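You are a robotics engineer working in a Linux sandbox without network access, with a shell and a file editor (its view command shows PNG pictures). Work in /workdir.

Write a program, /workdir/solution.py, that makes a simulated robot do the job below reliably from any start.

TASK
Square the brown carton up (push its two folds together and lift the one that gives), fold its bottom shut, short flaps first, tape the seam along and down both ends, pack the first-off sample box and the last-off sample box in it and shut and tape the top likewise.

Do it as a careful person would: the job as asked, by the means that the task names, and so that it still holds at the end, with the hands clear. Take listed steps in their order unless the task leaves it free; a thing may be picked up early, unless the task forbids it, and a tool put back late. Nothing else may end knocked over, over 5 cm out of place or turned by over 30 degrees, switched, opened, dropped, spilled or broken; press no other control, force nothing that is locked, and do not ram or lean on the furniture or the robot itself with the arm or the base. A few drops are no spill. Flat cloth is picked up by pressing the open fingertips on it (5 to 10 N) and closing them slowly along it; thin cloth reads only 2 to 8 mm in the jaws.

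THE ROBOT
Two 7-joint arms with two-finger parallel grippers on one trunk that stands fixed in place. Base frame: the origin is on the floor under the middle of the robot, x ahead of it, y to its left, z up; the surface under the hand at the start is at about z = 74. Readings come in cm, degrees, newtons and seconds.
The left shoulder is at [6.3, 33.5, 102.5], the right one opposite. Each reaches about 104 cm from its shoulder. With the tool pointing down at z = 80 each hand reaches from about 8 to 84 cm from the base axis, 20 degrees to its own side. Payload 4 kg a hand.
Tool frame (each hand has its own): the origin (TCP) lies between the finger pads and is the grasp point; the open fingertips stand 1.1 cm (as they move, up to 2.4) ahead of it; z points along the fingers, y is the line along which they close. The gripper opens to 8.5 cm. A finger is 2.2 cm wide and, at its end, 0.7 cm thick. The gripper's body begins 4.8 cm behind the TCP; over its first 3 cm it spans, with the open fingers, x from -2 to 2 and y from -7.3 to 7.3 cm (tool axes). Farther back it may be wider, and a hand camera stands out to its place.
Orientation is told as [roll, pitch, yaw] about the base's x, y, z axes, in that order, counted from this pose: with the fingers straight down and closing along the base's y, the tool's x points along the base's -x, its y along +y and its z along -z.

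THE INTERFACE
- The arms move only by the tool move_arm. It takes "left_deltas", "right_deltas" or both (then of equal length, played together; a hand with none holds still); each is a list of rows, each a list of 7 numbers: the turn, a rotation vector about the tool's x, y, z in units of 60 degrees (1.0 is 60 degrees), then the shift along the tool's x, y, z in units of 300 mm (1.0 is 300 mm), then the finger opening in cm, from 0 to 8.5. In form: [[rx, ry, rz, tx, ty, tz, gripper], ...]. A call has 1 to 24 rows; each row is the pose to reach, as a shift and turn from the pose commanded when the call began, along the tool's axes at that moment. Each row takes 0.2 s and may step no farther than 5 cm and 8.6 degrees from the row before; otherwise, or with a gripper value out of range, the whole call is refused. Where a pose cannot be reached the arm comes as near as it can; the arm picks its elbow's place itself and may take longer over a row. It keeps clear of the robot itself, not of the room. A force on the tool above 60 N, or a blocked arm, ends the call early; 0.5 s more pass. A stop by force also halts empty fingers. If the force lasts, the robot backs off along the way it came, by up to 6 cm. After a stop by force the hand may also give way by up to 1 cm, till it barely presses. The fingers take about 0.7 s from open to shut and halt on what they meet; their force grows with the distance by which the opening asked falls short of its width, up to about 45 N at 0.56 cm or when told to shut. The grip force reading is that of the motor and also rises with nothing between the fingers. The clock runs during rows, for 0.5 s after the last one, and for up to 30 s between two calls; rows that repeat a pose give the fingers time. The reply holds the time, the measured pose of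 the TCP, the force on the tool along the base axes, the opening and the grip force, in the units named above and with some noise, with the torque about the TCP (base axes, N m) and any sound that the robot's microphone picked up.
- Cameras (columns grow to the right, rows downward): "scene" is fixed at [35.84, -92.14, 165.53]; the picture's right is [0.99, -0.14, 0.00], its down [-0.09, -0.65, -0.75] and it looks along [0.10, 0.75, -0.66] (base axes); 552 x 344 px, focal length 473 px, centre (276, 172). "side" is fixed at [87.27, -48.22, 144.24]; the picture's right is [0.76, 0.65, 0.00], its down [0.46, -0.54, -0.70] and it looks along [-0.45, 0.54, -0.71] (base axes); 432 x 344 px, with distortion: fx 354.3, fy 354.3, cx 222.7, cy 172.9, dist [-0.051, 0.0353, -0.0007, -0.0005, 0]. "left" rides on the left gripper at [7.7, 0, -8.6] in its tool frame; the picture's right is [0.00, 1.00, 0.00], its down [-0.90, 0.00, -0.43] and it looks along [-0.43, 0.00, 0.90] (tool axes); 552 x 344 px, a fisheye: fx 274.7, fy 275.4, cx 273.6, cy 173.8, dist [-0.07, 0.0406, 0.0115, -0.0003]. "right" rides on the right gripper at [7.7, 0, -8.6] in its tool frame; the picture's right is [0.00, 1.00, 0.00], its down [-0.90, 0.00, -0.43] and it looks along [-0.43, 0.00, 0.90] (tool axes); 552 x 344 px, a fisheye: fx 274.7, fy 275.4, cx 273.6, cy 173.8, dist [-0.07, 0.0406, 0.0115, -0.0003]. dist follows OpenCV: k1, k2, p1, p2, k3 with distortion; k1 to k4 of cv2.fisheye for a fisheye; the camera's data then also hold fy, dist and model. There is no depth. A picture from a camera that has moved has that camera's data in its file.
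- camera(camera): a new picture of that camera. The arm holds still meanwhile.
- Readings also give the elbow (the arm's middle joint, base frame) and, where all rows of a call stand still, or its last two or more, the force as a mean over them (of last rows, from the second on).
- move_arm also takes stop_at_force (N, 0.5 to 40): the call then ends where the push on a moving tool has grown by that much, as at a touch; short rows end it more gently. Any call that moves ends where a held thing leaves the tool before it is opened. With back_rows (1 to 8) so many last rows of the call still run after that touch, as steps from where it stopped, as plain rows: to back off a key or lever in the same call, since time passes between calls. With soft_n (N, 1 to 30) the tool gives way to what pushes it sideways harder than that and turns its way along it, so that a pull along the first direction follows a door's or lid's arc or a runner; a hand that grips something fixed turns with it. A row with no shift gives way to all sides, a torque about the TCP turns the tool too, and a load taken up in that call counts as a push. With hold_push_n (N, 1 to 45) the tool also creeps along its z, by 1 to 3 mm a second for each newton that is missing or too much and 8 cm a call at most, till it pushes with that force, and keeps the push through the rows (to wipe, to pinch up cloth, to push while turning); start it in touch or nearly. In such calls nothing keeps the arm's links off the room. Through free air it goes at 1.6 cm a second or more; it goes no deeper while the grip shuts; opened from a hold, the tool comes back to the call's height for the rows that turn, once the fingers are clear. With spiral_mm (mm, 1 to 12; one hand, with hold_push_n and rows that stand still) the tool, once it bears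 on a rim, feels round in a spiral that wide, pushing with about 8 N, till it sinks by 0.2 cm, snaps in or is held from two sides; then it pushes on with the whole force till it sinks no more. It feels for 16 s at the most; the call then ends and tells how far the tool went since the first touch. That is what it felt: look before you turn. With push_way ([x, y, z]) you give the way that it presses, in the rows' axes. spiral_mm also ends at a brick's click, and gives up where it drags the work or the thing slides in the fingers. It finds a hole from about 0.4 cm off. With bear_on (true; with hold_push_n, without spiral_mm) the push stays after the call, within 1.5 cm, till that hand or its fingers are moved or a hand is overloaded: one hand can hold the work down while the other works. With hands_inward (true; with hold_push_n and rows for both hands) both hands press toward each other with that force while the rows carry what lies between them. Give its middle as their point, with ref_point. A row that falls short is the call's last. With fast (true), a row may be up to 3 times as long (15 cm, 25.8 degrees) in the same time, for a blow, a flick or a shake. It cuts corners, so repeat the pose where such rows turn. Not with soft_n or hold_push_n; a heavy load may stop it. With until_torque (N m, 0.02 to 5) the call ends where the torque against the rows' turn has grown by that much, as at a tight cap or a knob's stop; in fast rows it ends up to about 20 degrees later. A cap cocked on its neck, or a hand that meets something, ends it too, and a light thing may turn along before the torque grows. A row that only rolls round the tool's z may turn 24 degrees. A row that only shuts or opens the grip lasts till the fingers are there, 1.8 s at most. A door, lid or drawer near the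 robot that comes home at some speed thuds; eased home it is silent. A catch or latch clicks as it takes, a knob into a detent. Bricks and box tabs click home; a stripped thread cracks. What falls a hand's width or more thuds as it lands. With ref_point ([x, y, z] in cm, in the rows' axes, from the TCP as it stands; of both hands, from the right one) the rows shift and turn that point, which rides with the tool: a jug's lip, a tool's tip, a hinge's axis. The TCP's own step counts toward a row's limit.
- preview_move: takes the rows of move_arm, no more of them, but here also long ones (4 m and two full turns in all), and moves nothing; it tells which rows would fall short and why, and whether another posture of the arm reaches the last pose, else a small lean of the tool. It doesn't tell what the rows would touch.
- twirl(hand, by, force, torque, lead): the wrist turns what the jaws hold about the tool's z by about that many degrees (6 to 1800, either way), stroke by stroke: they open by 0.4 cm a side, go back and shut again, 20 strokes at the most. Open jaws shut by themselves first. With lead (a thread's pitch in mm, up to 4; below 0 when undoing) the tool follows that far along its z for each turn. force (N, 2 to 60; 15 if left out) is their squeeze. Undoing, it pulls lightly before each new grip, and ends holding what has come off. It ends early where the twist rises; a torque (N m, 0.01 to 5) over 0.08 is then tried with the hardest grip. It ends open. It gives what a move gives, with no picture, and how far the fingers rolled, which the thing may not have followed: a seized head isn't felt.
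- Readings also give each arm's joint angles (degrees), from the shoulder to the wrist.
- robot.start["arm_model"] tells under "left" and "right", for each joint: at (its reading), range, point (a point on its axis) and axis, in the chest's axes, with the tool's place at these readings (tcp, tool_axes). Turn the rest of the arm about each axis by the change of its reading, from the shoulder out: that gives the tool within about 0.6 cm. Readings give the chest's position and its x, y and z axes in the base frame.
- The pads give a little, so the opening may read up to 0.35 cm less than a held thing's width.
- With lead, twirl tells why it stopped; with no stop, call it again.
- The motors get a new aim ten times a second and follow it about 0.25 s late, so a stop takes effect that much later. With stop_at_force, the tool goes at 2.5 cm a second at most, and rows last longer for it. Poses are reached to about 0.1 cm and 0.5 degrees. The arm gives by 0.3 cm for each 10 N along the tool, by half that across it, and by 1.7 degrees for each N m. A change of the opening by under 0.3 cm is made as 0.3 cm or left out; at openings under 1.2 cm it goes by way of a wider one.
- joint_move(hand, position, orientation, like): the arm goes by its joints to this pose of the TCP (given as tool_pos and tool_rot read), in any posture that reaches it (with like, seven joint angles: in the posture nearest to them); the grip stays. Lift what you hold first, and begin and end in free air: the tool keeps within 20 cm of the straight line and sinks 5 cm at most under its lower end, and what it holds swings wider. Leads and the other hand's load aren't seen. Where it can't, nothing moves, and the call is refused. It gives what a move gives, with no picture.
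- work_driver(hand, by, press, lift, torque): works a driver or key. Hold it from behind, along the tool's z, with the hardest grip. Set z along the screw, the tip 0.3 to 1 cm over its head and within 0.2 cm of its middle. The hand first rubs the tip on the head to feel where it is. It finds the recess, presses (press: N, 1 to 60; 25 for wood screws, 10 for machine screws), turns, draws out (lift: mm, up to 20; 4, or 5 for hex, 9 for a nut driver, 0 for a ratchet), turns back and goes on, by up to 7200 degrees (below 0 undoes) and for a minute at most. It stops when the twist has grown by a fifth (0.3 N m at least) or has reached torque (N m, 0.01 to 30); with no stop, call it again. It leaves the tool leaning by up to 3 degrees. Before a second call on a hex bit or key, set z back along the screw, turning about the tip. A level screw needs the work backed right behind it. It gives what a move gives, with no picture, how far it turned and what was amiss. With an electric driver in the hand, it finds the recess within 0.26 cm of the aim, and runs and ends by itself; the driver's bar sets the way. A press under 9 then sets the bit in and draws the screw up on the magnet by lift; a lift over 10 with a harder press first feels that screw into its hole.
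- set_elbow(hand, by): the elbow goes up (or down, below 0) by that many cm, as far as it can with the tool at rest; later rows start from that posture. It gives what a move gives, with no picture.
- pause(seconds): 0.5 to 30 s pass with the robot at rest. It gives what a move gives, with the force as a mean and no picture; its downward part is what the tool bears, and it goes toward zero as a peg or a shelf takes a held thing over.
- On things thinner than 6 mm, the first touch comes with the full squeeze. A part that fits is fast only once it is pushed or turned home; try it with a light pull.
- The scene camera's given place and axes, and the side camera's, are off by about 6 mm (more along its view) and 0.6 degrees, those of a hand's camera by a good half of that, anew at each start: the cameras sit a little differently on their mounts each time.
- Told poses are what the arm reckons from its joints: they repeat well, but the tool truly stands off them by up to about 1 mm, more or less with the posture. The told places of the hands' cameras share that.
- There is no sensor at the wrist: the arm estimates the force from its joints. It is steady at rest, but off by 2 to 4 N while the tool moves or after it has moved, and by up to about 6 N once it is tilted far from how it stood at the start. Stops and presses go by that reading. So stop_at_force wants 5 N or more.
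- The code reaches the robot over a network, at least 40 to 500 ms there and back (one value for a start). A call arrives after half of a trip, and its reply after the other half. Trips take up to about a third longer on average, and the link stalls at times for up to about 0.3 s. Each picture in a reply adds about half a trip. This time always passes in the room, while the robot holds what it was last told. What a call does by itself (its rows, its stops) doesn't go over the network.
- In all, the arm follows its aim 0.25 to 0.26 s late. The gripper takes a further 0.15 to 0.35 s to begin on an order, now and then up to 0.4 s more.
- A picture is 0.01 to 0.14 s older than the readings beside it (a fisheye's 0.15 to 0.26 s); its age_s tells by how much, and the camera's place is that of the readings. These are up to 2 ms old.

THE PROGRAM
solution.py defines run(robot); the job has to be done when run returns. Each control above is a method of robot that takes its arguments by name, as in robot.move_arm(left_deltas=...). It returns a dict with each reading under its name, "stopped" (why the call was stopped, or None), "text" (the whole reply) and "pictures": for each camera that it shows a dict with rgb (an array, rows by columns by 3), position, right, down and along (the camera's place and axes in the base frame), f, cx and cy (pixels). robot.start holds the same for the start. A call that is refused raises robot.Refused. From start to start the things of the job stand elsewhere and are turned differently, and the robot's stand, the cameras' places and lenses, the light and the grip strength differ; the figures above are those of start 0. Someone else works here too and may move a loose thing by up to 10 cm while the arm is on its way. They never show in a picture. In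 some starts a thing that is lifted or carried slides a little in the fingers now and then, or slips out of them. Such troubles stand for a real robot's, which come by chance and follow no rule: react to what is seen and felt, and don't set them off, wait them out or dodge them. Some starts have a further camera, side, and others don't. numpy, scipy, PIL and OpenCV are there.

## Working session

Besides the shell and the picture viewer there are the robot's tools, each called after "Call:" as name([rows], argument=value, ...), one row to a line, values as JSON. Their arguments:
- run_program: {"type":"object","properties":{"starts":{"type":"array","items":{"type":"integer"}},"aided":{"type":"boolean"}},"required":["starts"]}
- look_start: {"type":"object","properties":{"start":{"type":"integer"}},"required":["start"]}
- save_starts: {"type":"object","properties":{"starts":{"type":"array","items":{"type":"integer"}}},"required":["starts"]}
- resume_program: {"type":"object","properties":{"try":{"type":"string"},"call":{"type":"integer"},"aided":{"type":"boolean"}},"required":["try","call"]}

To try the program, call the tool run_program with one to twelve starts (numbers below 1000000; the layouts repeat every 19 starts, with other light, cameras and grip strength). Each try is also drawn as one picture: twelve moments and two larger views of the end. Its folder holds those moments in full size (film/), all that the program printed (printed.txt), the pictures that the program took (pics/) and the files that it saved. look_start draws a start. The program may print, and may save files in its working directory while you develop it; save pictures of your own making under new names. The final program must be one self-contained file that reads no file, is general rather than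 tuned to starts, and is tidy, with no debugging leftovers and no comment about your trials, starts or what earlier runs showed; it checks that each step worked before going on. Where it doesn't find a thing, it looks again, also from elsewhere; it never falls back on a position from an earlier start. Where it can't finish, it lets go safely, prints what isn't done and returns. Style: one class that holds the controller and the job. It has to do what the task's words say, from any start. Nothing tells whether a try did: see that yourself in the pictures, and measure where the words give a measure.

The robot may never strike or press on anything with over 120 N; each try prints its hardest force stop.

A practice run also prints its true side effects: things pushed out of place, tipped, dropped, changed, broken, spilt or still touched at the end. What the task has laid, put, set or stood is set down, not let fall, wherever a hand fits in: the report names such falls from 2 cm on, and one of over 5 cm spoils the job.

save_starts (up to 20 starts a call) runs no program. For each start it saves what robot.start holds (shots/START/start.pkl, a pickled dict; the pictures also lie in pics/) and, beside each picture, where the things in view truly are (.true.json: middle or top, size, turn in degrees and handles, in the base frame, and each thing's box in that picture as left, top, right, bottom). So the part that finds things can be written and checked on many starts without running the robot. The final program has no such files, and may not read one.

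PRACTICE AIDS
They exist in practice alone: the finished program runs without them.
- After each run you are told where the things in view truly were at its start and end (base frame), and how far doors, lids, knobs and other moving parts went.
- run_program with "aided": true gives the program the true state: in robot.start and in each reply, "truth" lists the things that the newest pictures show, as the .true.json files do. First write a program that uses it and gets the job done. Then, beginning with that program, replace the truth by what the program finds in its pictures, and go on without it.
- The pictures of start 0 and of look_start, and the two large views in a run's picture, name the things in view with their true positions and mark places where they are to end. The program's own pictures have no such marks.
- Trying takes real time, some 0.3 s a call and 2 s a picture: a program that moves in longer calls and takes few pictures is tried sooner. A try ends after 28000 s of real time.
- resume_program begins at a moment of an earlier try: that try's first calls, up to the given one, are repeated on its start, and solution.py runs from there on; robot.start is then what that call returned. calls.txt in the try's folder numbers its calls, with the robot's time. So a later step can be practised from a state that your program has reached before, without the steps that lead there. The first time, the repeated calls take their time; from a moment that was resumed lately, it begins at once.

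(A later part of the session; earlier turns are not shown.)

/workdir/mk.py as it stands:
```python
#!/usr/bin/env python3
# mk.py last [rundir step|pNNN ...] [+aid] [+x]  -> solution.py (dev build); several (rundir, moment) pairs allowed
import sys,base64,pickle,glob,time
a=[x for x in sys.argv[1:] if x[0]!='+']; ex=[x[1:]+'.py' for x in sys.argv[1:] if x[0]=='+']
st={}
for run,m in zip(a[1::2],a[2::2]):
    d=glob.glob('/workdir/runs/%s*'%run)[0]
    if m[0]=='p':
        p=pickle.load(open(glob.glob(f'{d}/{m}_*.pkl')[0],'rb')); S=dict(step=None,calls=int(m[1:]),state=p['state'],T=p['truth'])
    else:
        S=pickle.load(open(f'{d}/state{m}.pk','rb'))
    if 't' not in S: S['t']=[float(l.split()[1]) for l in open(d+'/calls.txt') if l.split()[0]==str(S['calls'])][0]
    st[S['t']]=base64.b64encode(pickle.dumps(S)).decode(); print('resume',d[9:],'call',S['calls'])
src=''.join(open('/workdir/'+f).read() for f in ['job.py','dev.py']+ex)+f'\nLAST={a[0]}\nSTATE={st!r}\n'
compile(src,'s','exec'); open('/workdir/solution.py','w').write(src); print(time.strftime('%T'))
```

```bash
cd /workdir && for d in runs/033_*; do echo "--- $d"; grep -E '#survey|#carton|#box|#gun|#hub|\?\?|@@|!q|>>' $d/log.txt | sed 's/^ *//' | cut -c1-130 | head -40; done
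```

```text
--- runs/033_start0
#box 10 green True 48.2,21.6 False err -0.42,0.70 2.9 tilt 0
#box 10 blue True 38.6,23.9 False err -0.30,0.75 0.3 tilt 0
#gun 10 True q0.85 48.9,-38.6 err -0.21,-0.11 0.9 tilt 0
#survey 44.0,-4.0 43.0,0.0 29 0.37,0.36,-0.41 -0.27,0.36,-0.37
#box 21 green True 48.5,20.9 False err -0.08,-0.00 -0.1 tilt 0
#box 24 green True 48.4,20.8 False err -0.20,-0.06 -0.3 tilt 0
>> 31 carry_box:714 stopped in row 9 (left hand): the force on the tool changed by as much as was asked; the commanded pose now li
#box 35 green True 50.2,28.8 False err -0.05,-0.10 0.1 tilt 0
#box 38 blue True 38.8,23.0 False err -0.11,-0.12 -0.2 tilt 0
#box 41 blue True 38.7,23.0 False err -0.24,-0.15 0.7 tilt 0
#box 52 blue True 37.1,28.8 False err -0.13,-0.05 0.2 tilt 0
#gun 55 True q0.97 49.0,-38.3 err -0.07,0.18 0.1 tilt 0
#gun 58 True q0.96 48.8,-38.4 err -0.26,0.13 0.1 tilt 0
#hub 62 7.79,-2.91,-2.28 q0.99 44.9 4.1,-1.7,0.8
@@ 67 red tape gun [48.9, -46.0, 77.8] 24.0 -> [49.0, -46.0, 76.9] 24.0 0
#gun 71 True q0.96 48.9,-45.9 err -0.09,0.14 -0.2 tilt 0
#carton 76 flat 47.9,-11.2 -98 W0 0,0,0,0 q0.97 err -0.13,0.11 -0.5
>> 80 place_flat:802 stopped in row 11 (left hand): the held thing left the tool; the commanded pose is now the measured one
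#carton 85 flat 44.4,-7.1 -90 W0 0,0,0,0 q0.97 err -0.03,0.08 -0.4
#carton 103 lying 44.6,2.5 -91 W92 0,0,0,0 q0.96 err 0.09,0.22 -0.2
#carton 115 inverted 44.1,-3.9 -89 W90 0,4,-2,-1 q0.93 err -0.01,0.07 0.7
--- runs/033_start1
#box 10 green True 27.7,-16.0 False err 0.08,0.46 0.8 tilt 0
#box 10 blue True 37.9,20.9 False err -0.49,0.19 2.7 tilt 0
#gun 10 True q0.83 41.6,-50.2 err 0.23,0.31 0.9 tilt 0
#survey 44.0,-4.0 43.0,0.0 29 0.00,0.00,0.00 0.00,0.00,0.00
#box 21 green True 28.0,-16.4 False err 0.37,0.07 -0.0 tilt 0
#box 24 green True 27.9,-16.4 False err 0.34,0.10 -0.3 tilt 0
#box 35 green True 48.0,29.4 False err 0.08,0.36 -0.1 tilt 0
#box 39 blue True 38.1,20.8 False err -0.34,0.11 -0.5 tilt 0
#box 42 blue True 38.0,20.8 False err -0.37,0.10 -0.3 tilt 0
>> 49 carry_box:714 stopped in row 9 (left hand): the force on the tool changed by as much as was asked; the commanded pose now li
#box 53 blue True 36.2,29.4 False err 0.04,0.27 0.1 tilt 0
#carton 58 flat 42.5,-1.8 -124 W0 0,0,0,0 q0.95 err 0.08,0.19 1.3
>> 62 place_flat:802 stopped in row 7 (left hand): the held thing left the tool; the commanded pose is now the measured one
#carton 68 flat 43.7,-7.1 -90 W0 0,0,0,0 q0.95 err -0.20,-0.03 0.8
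>> 74 square:847 stopped in row 1 (left hand): the held thing left the tool; the commanded pose is now the measured one
#carton 87 lying 43.7,2.5 -89 W90 0,0,0,0 q0.95 err -0.28,0.16 1.0
#carton 99 inverted 44.0,-3.8 -88 W87 6,2,2,2 q0.91 err -0.01,0.25 1.5
--- runs/033_start10
#box 10 green True 49.8,3.6 False err 0.33,-0.24 5.7 tilt 0
#box 10 blue True 36.3,14.6 False err 0.24,0.11 3.3 tilt 0
#gun 10 True q0.84 59.4,-53.4 err 0.29,-0.46 0.1 tilt 0
#survey 44.0,-4.0 43.0,0.0 29 -0.21,0.16,-0.08 0.45,0.88,-0.99
#box 21 green True 49.5,3.5 False err -0.01,-0.29 -0.3 tilt 0
#box 24 green True 49.5,3.4 False err -0.00,-0.35 -0.1 tilt 0
#box 35 green True 50.3,29.0 False err -0.15,-0.01 0.2 tilt 0
#box 39 blue True 36.0,14.2 False err -0.10,-0.25 -0.3 tilt 0
@@ 40 last-off sample box [36.1, 14.5, 77.4] -124.0 -> [41.6, 11.8, 77.4] -124.0 0
#box 42 blue True 41.9,11.2 False err 0.28,-0.60 10.4 tilt 0
#box 46 blue True 41.5,11.5 False err -0.06,-0.26 0.5 tilt 0
#box 49 blue True 41.5,11.5 False err -0.10,-0.29 0.0 tilt 0
>> 56 carry_box:714 stopped in row 9 (left hand): the force on the tool changed by as much as was asked; the commanded pose now li
#box 60 blue True 37.2,29.0 False err -0.18,-0.02 0.2 tilt 0
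#carton 65 flat 40.5,-20.4 -80 W0 0,0,0,0 q0.97 err -0.13,-0.38 -0.4
>> 69 place_flat:802 stopped in row 19 (left hand): the held thing left the tool; the commanded pose is now the measured one
#carton 74 flat 44.1,-7.0 -89 W0 0,0,0,0 q0.97 err -0.03,-0.10 -0.3
>> 79 square:846 stopped in row 5 (left hand): the held thing left the tool; the commanded pose is now the measured one
#carton 92 lying 44.3,2.6 -90 W90 0,0,0,0 q0.95 err 0.11,-0.06 -0.3
#carton 104 inverted 43.8,-4.0 -90 W90 3,6,-2,-1 q0.91 err -0.11,-0.08 -0.2
--- runs/033_start12
#box 9 green True 59.1,5.1 False err 0.03,0.54 2.3 tilt 0
#box 9 blue True 44.5,11.8 False err -0.20,0.64 1.2 tilt 0
#gun 9 True q0.90 41.3,-57.3 err 0.02,-0.31 -0.7 tilt 0
#survey 43.0,-4.0 39.0,0.0 29 0.06,0.57,0.19 0.19,0.36,-0.47
#box 20 green True 58.9,4.5 False err -0.16,-0.09 0.4 tilt 0
#box 23 green True 58.9,4.5 False err -0.17,-0.14 0.2 tilt 0
#box 34 green True 52.0,29.0 False err -0.16,0.00 0.1 tilt 0
#box 38 blue True 44.6,11.1 False err -0.07,-0.11 -0.0 tilt 0
#box 41 blue True 44.6,11.0 False err -0.09,-0.21 -0.3 tilt 0
>> 45 carry_box:711 stopped in row 3 (left hand): the held thing left the tool; the commanded pose is now the measured one
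?? While trying to move the boxes out of the way: the last-off sample box is not in the fingers.
#box 59 green True 52.2,29.0 False err -0.04,-0.04 -3.4 tilt 0
#box 59 blue True 44.8,11.3 False err -0.22,0.06 1.1 tilt 0
#gun 59 True q0.89 41.2,-57.1 err -0.09,-0.09 0.1 tilt 0
#box 62 blue True 44.9,11.1 False err -0.14,-0.08 -0.3 tilt 0
#box 65 blue True 44.8,11.0 False err -0.21,-0.20 0.1 tilt 0
#box 76 blue True 39.2,29.0 False err -0.13,0.02 -0.8 tilt 0
#carton 81 flat 41.4,-24.4 -76 W0 0,0,0,0 q0.98 err -0.12,-0.04 0.3
@@ 85 leaflet [68.3, -25.1, 87.3] -77.0 -> [68.8, -25.0, 87.3] -78.0 0
>> 85 place_flat:802 stopped in row 19 (left hand): the held thing left the tool; the commanded pose is now the measured one
#carton 90 flat 43.0,-7.2 -89 W0 0,0,0,0 q0.97 err -0.14,0.04 0.6
>> 96 square:847 stopped in row 11 (left hand): the held thing left the tool; the commanded pose is now the measured one
#carton 109 lying 43.2,2.5 -90 W91 0,0,0,0 q0.96 err 0.17,0.13 -0.5
#carton 121 inverted 42.9,-3.9 -89 W92 2,2,-2,-1 q0.92 err -0.06,0.09 1.0
--- runs/033_start13
#box 9 green True 47.4,11.0 False err 0.25,0.26 -0.9 tilt 0
#box 9 blue True 52.4,-3.9 False err 0.15,0.27 -4.7 tilt 0
#gun 9 True q0.87 44.0,-57.0 err 0.20,0.24 -0.4 tilt 0
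#survey 44.0,-4.0 43.0,0.0 29 -0.24,0.35,-0.01 0.27,0.08,-0.89
#box 20 green True 47.2,10.6 False err 0.01,-0.05 0.7 tilt 0
#box 23 green True 47.2,10.7 False err -0.03,-0.01 0.2 tilt 0
#box 34 green True 46.9,28.9 False err -0.10,-0.01 0.1 tilt 0
#box 38 blue True 52.3,-4.3 False err -0.02,-0.06 -1.0 tilt 0
#box 41 blue True 52.3,-4.2 False err -0.03,-0.00 -0.4 tilt 0
#box 52 blue True 58.9,28.9 False err -0.05,0.00 -0.1 tilt 0
#carton 57 flat 40.8,-26.3 -18 W0 0,0,0,0 q0.98 err -0.03,-0.00 0.1
>> 62 place_flat:802 stopped in row 5 (left hand): the held thing left the tool; the commanded pose is now the measured one
#carton 67 flat 43.9,-7.1 -89 W0 0,0,0,0 q0.97 err -0.06,-0.02 0.0
>> 72 square:846 stopped in row 5 (left hand): the held thing left the tool; the commanded pose is now the measured one
#carton 85 lying 44.0,2.4 -89 W89 0,0,0,0 q0.97 err 0.09,0.03 -0.3
#carton 97 inverted 44.0,-3.9 -91 W90 2,3,-1,-2 q0.92 err 0.08,0.03 -0.0
--- runs/033_start5
#box 10 green True 28.4,19.4 False err 0.08,0.03 -1.1 tilt 0
#box 10 blue True 54.6,26.5 False err 0.62,-0.17 5.8 tilt 0
#gun 10 True q0.88 44.6,-30.3 err 0.25,-0.10 0.4 tilt 0
#survey 44.0,-4.0 43.0,0.0 29 -0.38,-0.06,0.23 0.36,0.32,-0.08
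#box 21 green True 28.3,19.5 False err -0.01,0.05 -0.2 tilt 0
#box 24 green True 28.3,19.5 False err 0.01,0.06 0.6 tilt 0
#box 35 green True 38.1,29.1 False err 0.10,0.05 -0.7 tilt 0
#box 39 blue True 53.8,26.7 False err -0.17,0.02 -0.3 tilt 0
#box 42 blue True 53.8,26.7 False err -0.18,0.03 -0.4 tilt 0
#box 53 blue True 52.1,29.0 False err 0.07,-0.00 -0.0 tilt 0
#gun 56 True q0.96 44.2,-30.2 err -0.07,0.04 0.1 tilt 0
#gun 59 True q0.97 44.1,-30.3 err -0.15,-0.08 0.2 tilt 0
#hub 63 7.82,-2.52,-1.95 q0.99 21.1 4.3,-1.7,0.8
@@ 68 red tape gun [44.4, -46.0, 77.6] 27.0 -> [44.3, -46.0, 76.9] 27.0 0
#gun 72 True q0.96 44.3,-46.0 err -0.00,-0.03 -0.5 tilt 0
#carton 77 flat 39.5,-5.9 -84 W0 0,0,0,0 q0.97 err -0.03,-0.04 -0.2
>> 81 place_flat:802 stopped in row 11 (left hand): the held thing left the tool; the commanded pose is now the measured one
#carton 86 flat 43.7,-7.0 -89 W0 0,0,0,0 q0.97 err -0.14,-0.03 -0.3
>> 91 square:846 stopped in row 5 (left hand): the held thing left the tool; the commanded pose is now the measured one
#carton 104 lying 43.7,2.8 -89 W89 0,0,0,0 q0.97 err -0.05,-0.01 0.2
#carton 116 inverted 43.9,-3.9 -89 W90 2,4,0,-1 q0.95 err -0.02,-0.04 0.6
```

```bash
cd /workdir && ./mk.py 16
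```

```text
16:44:04
```

Call:
run_program(starts=[0,2,3,4,6,7,8,9], aided=true)

```text
start 0: the program ran to its end; ended at 1130 s after 457 calls; force stops 0; side effects: none; picture: runs/034_start0/film.png
truly, at the start (base frame, cm): brown carton middle [49.0, -4.4, 74.2], turned -98.0 degrees; first-off sample box middle [48.6, 20.9, 77.4], turned -154.0 degrees; brown carton inside top [44.6, -3.8, 81.3], turned -98.0 degrees; last-off sample box middle [38.9, 23.1, 77.4], turned 178.0 degrees; brown carton back wall middle [47.0, -18.3, 75.1], turned to 178.0 degrees (shut 90.0, open 0.0); brown carton back top flap middle [55.6, -19.5, 75.1], turned to 0.0 degrees (shut 90.0, open 0.0); brown carton right wall middle [46.6, -21.3, 74.4], turned to 2.0 degrees (shut 90.0, open 0.0); brown carton back bottom flap middle [38.5, -17.1, 75.1], turned to 0.0 degrees (shut 90.0, open 0.0); red tape gun middle [49.1, -38.5, 76.9], turned 24.0 degrees; brown carton front top flap middle [57.6, -5.6, 74.2], turned to 0.0 degrees (shut 90.0, open 0.0); brown carton left wall middle [49.4, -1.4, 74.8], turned to 2.0 degrees (shut 90.0, open 0.0); brown carton left top flap middle [57.6, -2.6, 74.8], turned to 0.0 degrees (shut 90.0, open 0.0); brown carton front bottom flap middle [40.5, -3.2, 74.2], turned to 0.0 degrees (shut 90.0, open 0.0); brown carton left bottom flap middle [41.3, -0.3, 74.8], turned to 0.0 degrees (shut 90.0, open 0.0); leaflet middle [78.2, 6.0, 87.3], turned -78.0 degrees
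truly, at the end (base frame, cm): brown carton middle [47.4, -5.8, 79.2], turned -149.0 degrees; first-off sample box middle [46.9, 2.2, 78.1], turned 32.0 degrees; brown carton inside top [43.7, 0.3, 74.8], turned -149.0 degrees; last-off sample box middle [40.4, -1.7, 78.1], turned -148.0 degrees; brown carton left top flap middle [49.4, 3.7, 83.9], turned to 90.0 degrees (shut 90.0, open 0.0); brown carton right top flap middle [38.0, -3.1, 83.9], turned to 90.0 degrees (shut 90.0, open 0.0); brown carton back top flap middle [41.8, 3.4, 84.3], turned to 90.3 degrees (shut 90.0, open 0.0); brown carton front top flap middle [45.6, -2.8, 84.3], turned to 90.3 degrees (shut 90.0, open 0.0); brown carton left wall middle [52.4, 5.6, 79.2], turned to 89.7 degrees (shut 90.0, open 0.0); brown carton right wall middle [35.0, -5.0, 79.2], turned to 89.7 degrees (shut 90.0, open 0.0); brown carton back wall middle [40.0, 6.4, 79.2], turned to 90.3 degrees (shut 90.0, open 0.0); brown carton left bottom flap middle [49.4, 3.7, 74.5], turned to 89.7 degrees (shut 90.0, open 0.0); brown carton back bottom flap middle [41.8, 3.4, 74.2], turned to 90.0 degrees (shut 90.0, open 0.0); brown carton front bottom flap middle [45.6, -2.8, 74.2], turned to 90.0 degrees (shut 90.0, open 0.0); leaflet middle [78.2, 6.0, 87.3], turned -78.0 degrees; red tape gun middle [49.1, -38.3, 76.9], turned 24.0 degrees
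truly, parts that move: brown carton back wall turns from 90 (shut) to 0 (open) degrees: 178 at the start, 45.4 to 178 on the way, 90.3 at the end; brown carton back top flap turns from 90 (shut) to 0 (open) degrees: 0 at the start, -0.5 to 90.3 on the way, 90.3 at the end; brown carton right wall turns from 90 (shut) to 0 (open) degrees: 2 at the start, 2 to 134.6 on the way, 89.7 at the end; brown carton back bottom flap turns from 90 (shut) to 0 (open) degrees: 0 at the start, 0 to 90.3 on the way, 90 at the end; brown carton front top flap turns from 90 (shut) to 0 (open) degrees: 0 at the start, -2.1 to 90.3 on the way, 90.3 at the end; brown carton left wall turns from 90 (shut) to 0 (open) degrees: 2 at the start, 2 to 134.6 on the way, 89.7 at the end; brown carton left top flap turns from 90 (shut) to 0 (open) degrees: 0 at the start, 0 to 104.9 on the way, 90 at the end; brown carton front bottom flap turns from 90 (shut) to 0 (open) degrees: 0 at the start, 0 to 90.3 on the way, 90 at the end
While trying to tape the bottom: a hand cannot reach where it has to go.

start 2: the program ran to its end; ended at 489 s after 210 calls; force stops 0; side effects: sample carton front top is still touched; picture: runs/034_start2/film.png
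truly, at the start (base frame, cm): brown carton middle [35.5, -13.6, 74.2], turned -69.0 degrees; first-off sample box middle [41.3, 3.1, 77.4], turned -35.0 degrees; brown carton inside top [31.3, -15.2, 81.3], turned -69.0 degrees; last-off sample box middle [38.7, 18.6, 77.4], turned 14.0 degrees; brown carton back wall middle [40.5, -26.7, 75.1], turned to 178.0 degrees (shut 90.0, open 0.0); brown carton back top flap middle [48.5, -23.6, 75.1], turned to 0.0 degrees (shut 90.0, open 0.0); brown carton front top flap middle [43.5, -10.5, 74.2], turned to 0.0 degrees (shut 90.0, open 0.0); brown carton left wall middle [34.4, -10.8, 74.8], turned to 2.0 degrees (shut 90.0, open 0.0); brown carton left top flap middle [42.1, -7.8, 74.8], turned to 0.0 degrees (shut 90.0, open 0.0); brown carton right wall middle [41.5, -29.5, 74.4], turned to 2.0 degrees (shut 90.0, open 0.0); brown carton right top flap middle [49.2, -26.5, 74.4], turned to -0.0 degrees (shut 90.0, open 0.0); brown carton back bottom flap middle [32.4, -29.7, 75.1], turned to 0.0 degrees (shut 90.0, open 0.0); brown carton front bottom flap middle [27.4, -16.7, 74.2], turned to 0.0 degrees (shut 90.0, open 0.0); brown carton left bottom flap middle [26.7, -13.7, 74.8], turned to 0.0 degrees (shut 90.0, open 0.0); brown carton right bottom flap middle [33.8, -32.4, 74.4], turned to -0.0 degrees (shut 90.0, open 0.0); leaflet middle [72.7, -12.5, 87.3], turned -80.0 degrees
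truly, at the end (base frame, cm): brown carton middle [21.7, -4.0, 86.1], turned -149.0 degrees; first-off sample box middle [44.9, 29.0, 77.4], turned 0.0 degrees; brown carton inside top [25.4, -10.2, 90.6], turned -149.0 degrees; last-off sample box middle [57.7, 28.9, 77.4], turned 0.0 degrees; brown carton left bottom flap middle [31.1, -6.8, 90.8], turned to 89.6 degrees (shut 90.0, open 0.0); brown carton left wall middle [34.1, -5.0, 86.1], turned to 89.6 degrees (shut 90.0, open 0.0); brown carton front bottom flap middle [23.6, -7.1, 91.2], turned to 89.6 degrees (shut 90.0, open 0.0); brown carton back bottom flap middle [27.2, -13.3, 91.2], turned to 89.6 degrees (shut 90.0, open 0.0); brown carton right bottom flap middle [19.7, -13.6, 90.8], turned to 89.6 degrees (shut 90.0, open 0.0); brown carton back wall middle [29.0, -16.4, 86.1], turned to 90.4 degrees (shut 90.0, open 0.0); brown carton left top flap middle [34.1, -5.0, 77.9], turned to 0.0 degrees (shut 90.0, open 0.0); brown carton right wall middle [16.6, -15.4, 86.1], turned to 89.6 degrees (shut 90.0, open 0.0); brown carton front top flap middle [21.7, -4.1, 77.5], turned to 0.8 degrees (shut 90.0, open 0.0); brown carton back top flap middle [29.0, -16.3, 77.5], turned to 0.9 degrees (shut 90.0, open 0.0); brown carton right top flap middle [16.6, -15.4, 77.9], turned to -0.0 degrees (shut 90.0, open 0.0); leaflet middle [72.7, -12.5, 87.3], turned -80.0 degrees
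truly, parts that move: brown carton back wall turns from 90 (shut) to 0 (open) degrees: 178 at the start, 46 to 178 on the way, 90.4 at the end; brown carton back top flap turns from 90 (shut) to 0 (open) degrees: 0 at the start, 0 to 0.9 on the way, 0.9 at the end; brown carton front top flap turns from 90 (shut) to 0 (open) degrees: 0 at the start, 0 to 1.1 on the way, 0.8 at the end; brown carton left wall turns from 90 (shut) to 0 (open) degrees: 2 at the start, 2 to 134 on the way, 89.6 at the end; brown carton left top flap turns from 90 (shut) to 0 (open) degrees: 0 at the start, 0 to 0 on the way, 0 at the end; brown carton right wall turns from 90 (shut) to 0 (open) degrees: 2 at the start, 2 to 134 on the way, 89.6 at the end; brown carton right top flap turns from 90 (shut) to 0 (open) degrees: -0 at the start, -0 to -0 on the way, -0 at the end; brown carton back bottom flap turns from 90 (shut) to 0 (open) degrees: 0 at the start, 0 to 90.3 on the way, 89.6 at the end
While trying to tape the bottom: there is nothing to press on.
While trying to tape the bottom: a hand cannot reach where it has to go.
While trying to tape the bottom: a hand cannot reach where it has to go.
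While trying to tape the bottom: a hand cannot reach where it has to go.
While trying to tape the bottom: a hand cannot reach where it has to go.
While trying to tape the bottom: a hand cannot reach where it has to go.

start 3: the program ran to its end; ended at 896 s after 382 calls; force stops 0; side effects: none; picture: runs/034_start3/film.png
truly, at the start (base frame, cm): brown carton middle [43.5, 1.8, 74.2], turned -79.0 degrees; first-off sample box middle [33.0, 26.8, 77.4], turned 150.0 degrees; brown carton inside top [39.1, 0.9, 81.3], turned -79.0 degrees; last-off sample box middle [54.5, 23.0, 77.4], turned 91.0 degrees; brown carton back wall middle [46.2, -11.9, 75.1], turned to 178.0 degrees (shut 90.0, open 0.0); brown carton back bottom flap middle [37.8, -13.6, 75.1], turned to 0.0 degrees (shut 90.0, open 0.0); brown carton right wall middle [46.8, -14.9, 74.4], turned to 2.0 degrees (shut 90.0, open 0.0); brown carton back top flap middle [54.7, -10.2, 75.1], turned to 0.0 degrees (shut 90.0, open 0.0); brown carton right bottom flap middle [38.7, -16.5, 74.4], turned to -0.0 degrees (shut 90.0, open 0.0); brown carton right top flap middle [54.9, -13.2, 74.4], turned to -0.0 degrees (shut 90.0, open 0.0); brown carton left wall middle [42.9, 4.8, 74.8], turned to 2.0 degrees (shut 90.0, open 0.0); brown carton front bottom flap middle [35.0, 0.1, 74.2], turned to 0.0 degrees (shut 90.0, open 0.0); brown carton left bottom flap middle [34.8, 3.1, 74.8], turned to 0.0 degrees (shut 90.0, open 0.0); brown carton front top flap middle [51.9, 3.5, 74.2], turned to 0.0 degrees (shut 90.0, open 0.0); brown carton left top flap middle [51.0, 6.4, 74.8], turned to 0.0 degrees (shut 90.0, open 0.0); leaflet middle [75.4, -3.9, 87.3], turned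 -91.0 degrees
truly, at the end (base frame, cm): brown carton middle [46.6, -6.1, 79.2], turned -150.0 degrees; first-off sample box middle [46.7, 2.2, 78.1], turned 30.0 degrees; brown carton inside top [43.0, 0.1, 74.8], turned -150.0 degrees; last-off sample box middle [39.6, -2.0, 78.1], turned -150.0 degrees; brown carton right top flap middle [37.3, -3.2, 83.9], turned to 89.9 degrees (shut 90.0, open 0.0); brown carton left top flap middle [48.8, 3.4, 83.9], turned to 89.9 degrees (shut 90.0, open 0.0); brown carton front top flap middle [44.9, -3.0, 84.3], turned to 90.3 degrees (shut 90.0, open 0.0); brown carton back top flap middle [41.2, 3.2, 84.3], turned to 90.2 degrees (shut 90.0, open 0.0); brown carton right wall middle [34.2, -5.0, 79.2], turned to 89.8 degrees (shut 90.0, open 0.0); brown carton left wall middle [51.8, 5.2, 79.2], turned to 89.8 degrees (shut 90.0, open 0.0); brown carton back wall middle [39.4, 6.3, 79.2], turned to 90.2 degrees (shut 90.0, open 0.0); brown carton right bottom flap middle [37.3, -3.2, 74.5], turned to 89.7 degrees (shut 90.0, open 0.0); brown carton left bottom flap middle [48.8, 3.4, 74.5], turned to 89.7 degrees (shut 90.0, open 0.0); brown carton front bottom flap middle [44.9, -3.0, 74.2], turned to 90.0 degrees (shut 90.0, open 0.0); brown carton back bottom flap middle [41.2, 3.2, 74.2], turned to 90.0 degrees (shut 90.0, open 0.0); leaflet middle [75.4, -3.9, 87.3], turned -91.0 degrees
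truly, parts that move: brown carton back wall turns from 90 (shut) to 0 (open) degrees: 178 at the start, 45.5 to 178 on the way, 90.2 at the end; brown carton back bottom flap turns from 90 (shut) to 0 (open) degrees: 0 at the start, 0 to 90.3 on the way, 90 at the end; brown carton right wall turns from 90 (shut) to 0 (open) degrees: 2 at the start, 2 to 134.5 on the way, 89.8 at the end; brown carton back top flap turns from 90 (shut) to 0 (open) degrees: 0 at the start, -0.1 to 90.3 on the way, 90.2 at the end; brown carton right bottom flap turns from 90 (shut) to 0 (open) degrees: -0 at the start, -0 to 111.8 on the way, 89.7 at the end; brown carton right top flap turns from 90 (shut) to 0 (open) degrees: -0 at the start, -0 to 103.9 on the way, 89.9 at the end; brown carton left wall turns from 90 (shut) to 0 (open) degrees: 2 at the start, 2 to 134.5 on the way, 89.8 at the end; brown carton front bottom flap turns from 90 (shut) to 0 (open) degrees: 0 at the start, 0 to 90.3 on the way, 90 at the end

start 4: the program ran to its end; ended at 363 s after 157 calls; force stops 0; side effects: sample carton back bottom is still touched; sample carton front bottom is still touched; sample tape gun is still touched; picture: runs/034_start4/film.png
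truly, at the start (base frame, cm): brown carton middle [41.1, -8.3, 74.2], turned -62.0 degrees; first-off sample box middle [43.0, 8.0, 77.4], turned -16.0 degrees; brown carton inside top [37.2, -10.5, 81.3], turned -62.0 degrees; last-off sample box middle [57.5, 12.1, 77.4], turned 158.0 degrees; brown carton back wall middle [47.7, -20.6, 75.1], turned to 178.0 degrees (shut 90.0, open 0.0); brown carton right wall middle [49.2, -23.3, 74.4], turned to 2.0 degrees (shut 90.0, open 0.0); brown carton back top flap middle [55.3, -16.5, 75.1], turned to 0.0 degrees (shut 90.0, open 0.0); brown carton back bottom flap middle [40.1, -24.7, 75.1], turned to 0.0 degrees (shut 90.0, open 0.0); brown carton right bottom flap middle [41.9, -27.2, 74.4], turned to -0.0 degrees (shut 90.0, open 0.0); leaflet middle [75.4, -19.7, 87.3], turned -91.0 degrees; brown carton front top flap middle [48.7, -4.2, 74.2], turned to 0.0 degrees (shut 90.0, open 0.0); brown carton left wall middle [39.6, -5.7, 74.8], turned to 2.0 degrees (shut 90.0, open 0.0); brown carton front bottom flap middle [33.5, -12.4, 74.2], turned to 0.0 degrees (shut 90.0, open 0.0); brown carton left top flap middle [46.9, -1.8, 74.8], turned to 0.0 degrees (shut 90.0, open 0.0); brown carton left bottom flap middle [32.4, -9.6, 74.8], turned to 0.0 degrees (shut 90.0, open 0.0); red tape gun middle [52.9, -55.2, 76.9], turned 12.0 degrees
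truly, at the end (base frame, cm): brown carton middle [39.6, 5.9, 86.1], turned -149.0 degrees; first-off sample box middle [43.3, 29.0, 77.4], turned 0.0 degrees; brown carton inside top [43.3, -0.3, 90.6], turned -149.0 degrees; last-off sample box middle [56.2, 29.1, 77.4], turned -180.0 degrees; brown carton right bottom flap middle [37.6, -3.6, 90.8], turned to 90.0 degrees (shut 90.0, open 0.0); brown carton front bottom flap middle [41.4, 2.8, 91.2], turned to 90.3 degrees (shut 90.0, open 0.0); brown carton back bottom flap middle [45.1, -3.4, 91.2], turned to 90.3 degrees (shut 90.0, open 0.0); red tape gun middle [51.2, -41.6, 105.4], turned -9.0 degrees; brown carton right wall middle [34.5, -5.5, 86.1], turned to 89.8 degrees (shut 90.0, open 0.0); brown carton left bottom flap middle [49.0, 3.1, 90.8], turned to 90.0 degrees (shut 90.0, open 0.0); brown carton back wall middle [46.9, -6.5, 86.1], turned to 90.2 degrees (shut 90.0, open 0.0); brown carton left wall middle [52.0, 4.9, 86.1], turned to 89.8 degrees (shut 90.0, open 0.0); brown carton right top flap middle [34.5, -5.4, 77.9], turned to -0.0 degrees (shut 90.0, open 0.0); brown carton front top flap middle [39.6, 5.9, 77.5], turned to 0.6 degrees (shut 90.0, open 0.0); brown carton back top flap middle [46.8, -6.4, 77.5], turned to 1.8 degrees (shut 90.0, open 0.0); brown carton left top flap middle [52.0, 4.9, 77.9], turned to 0.0 degrees (shut 90.0, open 0.0)
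truly, parts that move: brown carton back wall turns from 90 (shut) to 0 (open) degrees: 178 at the start, 45.7 to 178 on the way, 90.2 at the end; brown carton right wall turns from 90 (shut) to 0 (open) degrees: 2 at the start, 2 to 134.3 on the way, 89.8 at the end; brown carton back top flap turns from 90 (shut) to 0 (open) degrees: 0 at the start, -0.2 to 1.9 on the way, 1.8 at the end; brown carton back bottom flap turns from 90 (shut) to 0 (open) degrees: 0 at the start, 0 to 90.3 on the way, 90.3 at the end; brown carton right bottom flap turns from 90 (shut) to 0 (open) degrees: -0 at the start, -0 to 112 on the way, 90 at the end; brown carton front top flap turns from 90 (shut) to 0 (open) degrees: 0 at the start, 0 to 1.3 on the way, 0.6 at the end; brown carton left wall turns from 90 (shut) to 0 (open) degrees: 2 at the start, 2 to 134.3 on the way, 89.8 at the end; brown carton front bottom flap turns from 90 (shut) to 0 (open) degrees: 0 at the start, 0 to 90.3 on the way, 90.3 at the end
While trying to tape the bottom: a hand cannot reach where it has to go.
While trying to tape the bottom: a hand cannot reach where it has to go.
While trying to tape the bottom: a hand cannot reach where it has to go.
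While trying to tape the bottom: a hand cannot reach where it has to go.
While trying to tape the bottom: a hand cannot reach where it has to go.
While trying to tape the bottom: a hand cannot reach where it has to go.

start 6: the program ran to its end; ended at 855 s after 363 calls; force stops 0; side effects: none; picture: runs/034_start6/film.png
truly, at the start (base frame, cm): brown carton middle [45.0, -9.0, 74.2], turned -90.0 degrees; first-off sample box middle [48.2, 18.7, 77.4], turned 88.0 degrees; brown carton inside top [40.5, -9.0, 81.3], turned -90.0 degrees; last-off sample box middle [53.6, 8.2, 77.4], turned -99.0 degrees; brown carton back wall middle [45.0, -23.0, 75.1], turned to 178.0 degrees (shut 90.0, open 0.0); brown carton left wall middle [45.0, -6.0, 74.8], turned to 2.0 degrees (shut 90.0, open 0.0); brown carton back bottom flap middle [36.4, -23.0, 75.1], turned to 0.0 degrees (shut 90.0, open 0.0); brown carton left bottom flap middle [36.8, -6.0, 74.8], turned to 0.0 degrees (shut 90.0, open 0.0); brown carton front bottom flap middle [36.4, -9.0, 74.2], turned to 0.0 degrees (shut 90.0, open 0.0); brown carton back top flap middle [53.6, -23.0, 75.1], turned to 0.0 degrees (shut 90.0, open 0.0); brown carton right wall middle [45.0, -26.0, 74.4], turned to 2.0 degrees (shut 90.0, open 0.0); brown carton left top flap middle [53.2, -6.0, 74.8], turned to 0.0 degrees (shut 90.0, open 0.0); brown carton front top flap middle [53.6, -9.0, 74.2], turned to 0.0 degrees (shut 90.0, open 0.0); brown carton right bottom flap middle [36.8, -26.0, 74.4], turned to -0.0 degrees (shut 90.0, open 0.0); brown carton right top flap middle [53.3, -26.0, 74.4], turned to -0.0 degrees (shut 90.0, open 0.0); leaflet middle [78.9, -16.0, 87.3],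 turned -90.0 degrees
truly, at the end (base frame, cm): brown carton middle [46.7, -6.4, 79.2], turned -150.0 degrees; first-off sample box middle [46.7, 1.9, 78.1], turned 30.0 degrees; brown carton inside top [43.1, -0.2, 74.8], turned -150.0 degrees; last-off sample box middle [39.3, -2.2, 78.1], turned -151.0 degrees; brown carton right top flap middle [37.3, -3.5, 83.9], turned to 90.0 degrees (shut 90.0, open 0.0); brown carton left top flap middle [48.8, 3.1, 83.9], turned to 90.0 degrees (shut 90.0, open 0.0); brown carton front top flap middle [44.9, -3.3, 84.3], turned to 90.3 degrees (shut 90.0, open 0.0); brown carton back top flap middle [41.3, 3.0, 84.3], turned to 90.3 degrees (shut 90.0, open 0.0); brown carton right wall middle [34.3, -5.2, 79.2], turned to 89.7 degrees (shut 90.0, open 0.0); brown carton left wall middle [51.9, 4.9, 79.2], turned to 89.7 degrees (shut 90.0, open 0.0); brown carton back wall middle [39.5, 6.0, 79.2], turned to 90.3 degrees (shut 90.0, open 0.0); brown carton left bottom flap middle [48.8, 3.1, 74.5], turned to 89.7 degrees (shut 90.0, open 0.0); brown carton front bottom flap middle [44.9, -3.3, 74.2], turned to 90.0 degrees (shut 90.0, open 0.0); brown carton back bottom flap middle [41.3, 3.0, 74.2], turned to 90.0 degrees (shut 90.0, open 0.0); leaflet middle [78.9, -16.0, 87.3], turned -90.0 degrees
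truly, parts that move: brown carton back wall turns from 90 (shut) to 0 (open) degrees: 178 at the start, 45.3 to 178 on the way, 90.3 at the end; brown carton left wall turns from 90 (shut) to 0 (open) degrees: 2 at the start, 2 to 134.7 on the way, 89.7 at the end; brown carton back bottom flap turns from 90 (shut) to 0 (open) degrees: 0 at the start, 0 to 90.3 on the way, 90 at the end; brown carton left bottom flap turns from 90 (shut) to 0 (open) degrees: 0 at the start, 0 to 111.7 on the way, 89.7 at the end; brown carton front bottom flap turns from 90 (shut) to 0 (open) degrees: 0 at the start, -0.3 to 90.3 on the way, 90 at the end; brown carton back top flap turns from 90 (shut) to 0 (open) degrees: 0 at the start, -0.3 to 90.3 on the way, 90.3 at the end; brown carton right wall turns from 90 (shut) to 0 (open) degrees: 2 at the start, 2 to 134.7 on the way, 89.7 at the end; brown carton left top flap turns from 90 (shut) to 0 (open) degrees: 0 at the start, 0 to 105.5 on the way, 90 at the end

start 7: the program ran to its end; ended at 1014 s after 425 calls; force stops 0; side effects: none; picture: runs/034_start7/film.png
truly, at the start (base frame, cm): brown carton middle [44.9, -10.5, 74.2], turned -111.0 degrees; first-off sample box middle [49.4, 7.5, 77.4], turned -138.0 degrees; brown carton inside top [40.7, -8.9, 81.3], turned -111.0 degrees; last-off sample box middle [35.8, 7.7, 77.4], turned 58.0 degrees; brown carton back top flap middle [47.9, -26.7, 75.1], turned to 0.0 degrees (shut 90.0, open 0.0); brown carton back wall middle [39.9, -23.6, 75.1], turned to 178.0 degrees (shut 90.0, open 0.0); brown carton front top flap middle [52.9, -13.6, 74.2], turned to 0.0 degrees (shut 90.0, open 0.0); brown carton left top flap middle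 [53.7, -10.7, 74.8], turned to 0.0 degrees (shut 90.0, open 0.0); brown carton back bottom flap middle [31.8, -20.5, 75.1], turned to 0.0 degrees (shut 90.0, open 0.0); brown carton left bottom flap middle [38.3, -4.8, 74.8], turned to 0.0 degrees (shut 90.0, open 0.0); brown carton left wall middle [46.0, -7.7, 74.8], turned to 2.0 degrees (shut 90.0, open 0.0); red tape gun middle [47.2, -47.9, 76.9], turned 4.0 degrees; brown carton front bottom flap middle [36.8, -7.4, 74.2], turned to 0.0 degrees (shut 90.0, open 0.0); leaflet middle [77.4, -10.8, 87.3], turned -94.0 degrees
truly, at the end (base frame, cm): brown carton middle [46.7, -6.3, 79.2], turned -150.0 degrees; first-off sample box middle [46.4, 1.7, 78.1], turned 30.0 degrees; brown carton inside top [43.1, -0.1, 74.8], turned -150.0 degrees; last-off sample box middle [39.5, -2.4, 78.1], turned 30.0 degrees; brown carton right top flap middle [37.3, -3.4, 83.9], turned to 89.8 degrees (shut 90.0, open 0.0); brown carton left top flap middle [48.8, 3.2, 83.9], turned to 89.8 degrees (shut 90.0, open 0.0); brown carton front top flap middle [44.9, -3.2, 84.3], turned to 90.2 degrees (shut 90.0, open 0.0); brown carton back top flap middle [41.2, 3.1, 84.3], turned to 90.2 degrees (shut 90.0, open 0.0); brown carton right wall middle [34.2, -5.2, 79.2], turned to 89.8 degrees (shut 90.0, open 0.0); brown carton left wall middle [51.9, 5.1, 79.2], turned to 89.8 degrees (shut 90.0, open 0.0); brown carton back wall middle [39.4, 6.1, 79.2], turned to 90.2 degrees (shut 90.0, open 0.0); brown carton left bottom flap middle [48.8, 3.2, 74.5], turned to 89.7 degrees (shut 90.0, open 0.0); brown carton front bottom flap middle [44.9, -3.2, 74.2], turned to 90.0 degrees (shut 90.0, open 0.0); brown carton back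 bottom flap middle [41.2, 3.1, 74.2], turned to 90.0 degrees (shut 90.0, open 0.0); leaflet middle [77.4, -10.8, 87.3], turned -94.0 degrees
truly, parts that move: brown carton back top flap turns from 90 (shut) to 0 (open) degrees: 0 at the start, -0.6 to 90.2 on the way, 90.2 at the end; brown carton back wall turns from 90 (shut) to 0 (open) degrees: 178 at the start, 45.2 to 178 on the way, 90.2 at the end; brown carton front top flap turns from 90 (shut) to 0 (open) degrees: 0 at the start, 0 to 90.3 on the way, 90.2 at the end; brown carton left top flap turns from 90 (shut) to 0 (open) degrees: 0 at the start, 0 to 102.7 on the way, 89.8 at the end; brown carton back bottom flap turns from 90 (shut) to 0 (open) degrees: 0 at the start, -0.3 to 90.3 on the way, 90 at the end; brown carton left bottom flap turns from 90 (shut) to 0 (open) degrees: 0 at the start, 0 to 110.4 on the way, 89.7 at the end; brown carton left wall turns from 90 (shut) to 0 (open) degrees: 2 at the start, 2 to 134.8 on the way, 89.8 at the end; brown carton front bottom flap turns from 90 (shut) to 0 (open) degrees: 0 at the start, -0.3 to 90.3 on the way, 90 at the end
The pictures do not show this as done yet: tape the top.

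start 8: the program ran to its end; ended at 799 s after 342 calls; force stops 0; side effects: none; picture: runs/034_start8/film.png
truly, at the start (base frame, cm): brown carton middle [56.1, -2.6, 74.2], turned -106.0 degrees; first-off sample box middle [43.5, 25.0, 77.4], turned -2.0 degrees; brown carton inside top [51.9, -1.4, 81.3], turned -106.0 degrees; last-off sample box middle [49.2, 13.7, 77.4], turned 87.0 degrees; brown carton back wall middle [52.3, -16.1, 75.1], turned to 178.0 degrees (shut 90.0, open 0.0); brown carton right wall middle [51.5, -19.0, 74.4], turned to 2.0 degrees (shut 90.0, open 0.0); brown carton back bottom flap middle [44.0, -13.7, 75.1], turned to 0.0 degrees (shut 90.0, open 0.0); brown carton back top flap middle [60.6, -18.4, 75.1], turned to 0.0 degrees (shut 90.0, open 0.0); brown carton right bottom flap middle [43.5, -16.7, 74.4], turned to -0.0 degrees (shut 90.0, open 0.0); brown carton right top flap middle [59.4, -21.2, 74.4], turned to -0.0 degrees (shut 90.0, open 0.0); brown carton left bottom flap middle [49.0, 2.6, 74.8], turned to 0.0 degrees (shut 90.0, open 0.0); brown carton front bottom flap middle [47.8, -0.2, 74.2], turned to 0.0 degrees (shut 90.0, open 0.0); brown carton left wall middle [57.0, 0.3, 74.8], turned to 2.0 degrees (shut 90.0, open 0.0); brown carton front top flap middle [64.4, -5.0, 74.2], turned to 0.0 degrees (shut 90.0, open 0.0); red tape gun middle [47.5, -43.3, 76.9], turned 12.0 degrees; brown carton left top flap middle [64.9, -2.0, 74.8], turned to 0.0 degrees (shut 90.0, open 0.0)
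truly, at the end (base frame, cm): brown carton middle [38.8, 5.5, 86.1], turned -149.0 degrees; first-off sample box middle [44.2, 29.0, 77.4], turned 0.0 degrees; brown carton inside top [42.4, -0.7, 90.6], turned -149.0 degrees; last-off sample box middle [57.4, 29.0, 77.4], turned 0.0 degrees; brown carton left bottom flap middle [48.1, 2.7, 91.0], turned to 87.0 degrees (shut 90.0, open 0.0); brown carton front bottom flap middle [40.2, 3.1, 93.4], turned to 52.4 degrees (shut 90.0, open 0.0); brown carton back bottom flap middle [44.6, -4.4, 93.4], turned to 52.4 degrees (shut 90.0, open 0.0); brown carton left wall middle [51.2, 4.5, 86.1], turned to 89.9 degrees (shut 90.0, open 0.0); brown carton right bottom flap middle [36.7, -4.1, 91.0], turned to 87.0 degrees (shut 90.0, open 0.0); brown carton back wall middle [46.1, -6.9, 86.1], turned to 90.1 degrees (shut 90.0, open 0.0); brown carton left top flap middle [51.2, 4.5, 77.9], turned to 0.0 degrees (shut 90.0, open 0.0); brown carton right wall middle [33.7, -5.9, 86.1], turned to 89.9 degrees (shut 90.0, open 0.0); brown carton front top flap middle [38.8, 5.5, 77.5], turned to 0.1 degrees (shut 90.0, open 0.0); brown carton back top flap middle [46.0, -6.8, 77.5], turned to 1.5 degrees (shut 90.0, open 0.0); red tape gun middle [38.9, -47.6, 76.7], turned 42.0 degrees; brown carton right top flap middle [33.6, -5.9, 77.9], turned to -0.0 degrees (shut 90.0, open 0.0)
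truly, parts that move: brown carton back wall turns from 90 (shut) to 0 (open) degrees: 178 at the start, 45 to 178 on the way, 90.1 at the end; brown carton right wall turns from 90 (shut) to 0 (open) degrees: 2 at the start, 2 to 135 on the way, 89.9 at the end; brown carton back bottom flap turns from 90 (shut) to 0 (open) degrees: 0 at the start, 0 to 90.3 on the way, 52.4 at the end; brown carton back top flap turns from 90 (shut) to 0 (open) degrees: 0 at the start, 0 to 2.1 on the way, 1.5 at the end; brown carton right bottom flap turns from 90 (shut) to 0 (open) degrees: -0 at the start, -0 to 113.5 on the way, 87 at the end; brown carton right top flap turns from 90 (shut) to 0 (open) degrees: -0 at the start, -0 to -0 on the way, -0 at the end; brown carton left bottom flap turns from 90 (shut) to 0 (open) degrees: 0 at the start, 0 to 112.4 on the way, 87 at the end; brown carton front bottom flap turns from 90 (shut) to 0 (open) degrees: 0 at the start, 0 to 90.3 on the way, 52.4 at the end
While trying to move the boxes out of the way: the first-off sample box is not in the fingers.
While trying to tape the bottom: the tape gun has slid in the fingers.
While trying to tape the bottom: the tape gun has slid in the fingers.
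While trying to tape the bottom: the tape gun is not in the fingers.
While trying to tape the bottom: the carton, a sample box or the tape gun is not to be seen.
While trying to tape the bottom: the carton, a sample box or the tape gun is not to be seen.
While trying to tape the bottom: a hand cannot reach where it has to go.

start 9: the program ran to its end; ended at 983 s after 392 calls; force stops 0; side effects: none; picture: runs/034_start9/film.png
truly, at the start (base frame, cm): brown carton middle [52.9, -16.2, 74.2], turned -66.0 degrees; first-off sample box middle [43.9, 2.0, 77.4], turned 9.0 degrees; brown carton inside top [48.8, -18.0, 81.3], turned -66.0 degrees; last-off sample box middle [37.9, 14.2, 77.4], turned 147.0 degrees; brown carton back bottom flap middle [50.8, -32.5, 75.1], turned to 0.0 degrees (shut 90.0, open 0.0); brown carton front bottom flap middle [45.0, -19.7, 74.2], turned to 0.0 degrees (shut 90.0, open 0.0); brown carton left bottom flap middle [44.2, -16.8, 74.8], turned to 0.0 degrees (shut 90.0, open 0.0); brown carton back wall middle [58.7, -28.9, 75.1], turned to 178.0 degrees (shut 90.0, open 0.0); brown carton left wall middle [51.7, -13.4, 74.8], turned to 2.0 degrees (shut 90.0, open 0.0); brown carton back top flap middle [66.5, -25.4, 75.1], turned to 0.0 degrees (shut 90.0, open 0.0); brown carton front top flap middle [60.8, -12.6, 74.2], turned to 0.0 degrees (shut 90.0, open 0.0); brown carton left top flap middle [59.2, -10.0, 74.8], turned to 0.0 degrees (shut 90.0, open 0.0); red tape gun middle [50.6, -55.3, 76.9], turned -10.0 degrees; leaflet middle [82.7, -15.2, 87.3], turned -83.0 degrees
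truly, at the end (base frame, cm): brown carton middle [46.7, -6.4, 79.2], turned -150.0 degrees; first-off sample box middle [46.9, 2.0, 78.1], turned -151.0 degrees; brown carton inside top [43.2, -0.1, 74.8], turned -150.0 degrees; last-off sample box middle [39.3, -2.3, 78.1], turned -151.0 degrees; brown carton right top flap middle [37.4, -3.4, 83.9], turned to 89.9 degrees (shut 90.0, open 0.0); brown carton left top flap middle [48.9, 3.2, 83.9], turned to 89.9 degrees (shut 90.0, open 0.0); brown carton front top flap middle [44.9, -3.3, 84.3], turned to 90.3 degrees (shut 90.0, open 0.0); brown carton back top flap middle [41.3, 3.0, 84.3], turned to 90.1 degrees (shut 90.0, open 0.0); brown carton right wall middle [34.3, -5.2, 79.2], turned to 89.7 degrees (shut 90.0, open 0.0); brown carton left wall middle [52.0, 4.9, 79.2], turned to 89.7 degrees (shut 90.0, open 0.0); brown carton back wall middle [39.5, 6.1, 79.2], turned to 90.3 degrees (shut 90.0, open 0.0); brown carton left bottom flap middle [48.9, 3.2, 74.5], turned to 89.7 degrees (shut 90.0, open 0.0); brown carton front bottom flap middle [44.9, -3.3, 74.2], turned to 90.0 degrees (shut 90.0, open 0.0); brown carton back bottom flap middle [41.3, 3.0, 74.2], turned to 90.0 degrees (shut 90.0, open 0.0)
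truly, parts that move: brown carton back bottom flap turns from 90 (shut) to 0 (open) degrees: 0 at the start, 0 to 90.3 on the way, 90 at the end; brown carton front bottom flap turns from 90 (shut) to 0 (open) degrees: 0 at the start, -0.2 to 90.3 on the way, 90 at the end; brown carton left bottom flap turns from 90 (shut) to 0 (open) degrees: 0 at the start, 0 to 113.3 on the way, 89.7 at the end; brown carton back wall turns from 90 (shut) to 0 (open) degrees: 178 at the start, 45.5 to 178 on the way, 90.3 at the end; brown carton left wall turns from 90 (shut) to 0 (open) degrees: 2 at the start, 2 to 134.5 on the way, 89.7 at the end; brown carton back top flap turns from 90 (shut) to 0 (open) degrees: 0 at the start, -0.3 to 90.1 on the way, 90.1 at the end; brown carton front top flap turns from 90 (shut) to 0 (open) degrees: 0 at the start, 0 to 90.3 on the way, 90.3 at the end; brown carton left top flap turns from 90 (shut) to 0 (open) degrees: 0 at the start, 0 to 105.1 on the way, 89.9 at the end
While trying to square the carton up: a hand cannot reach where it has to go.
```

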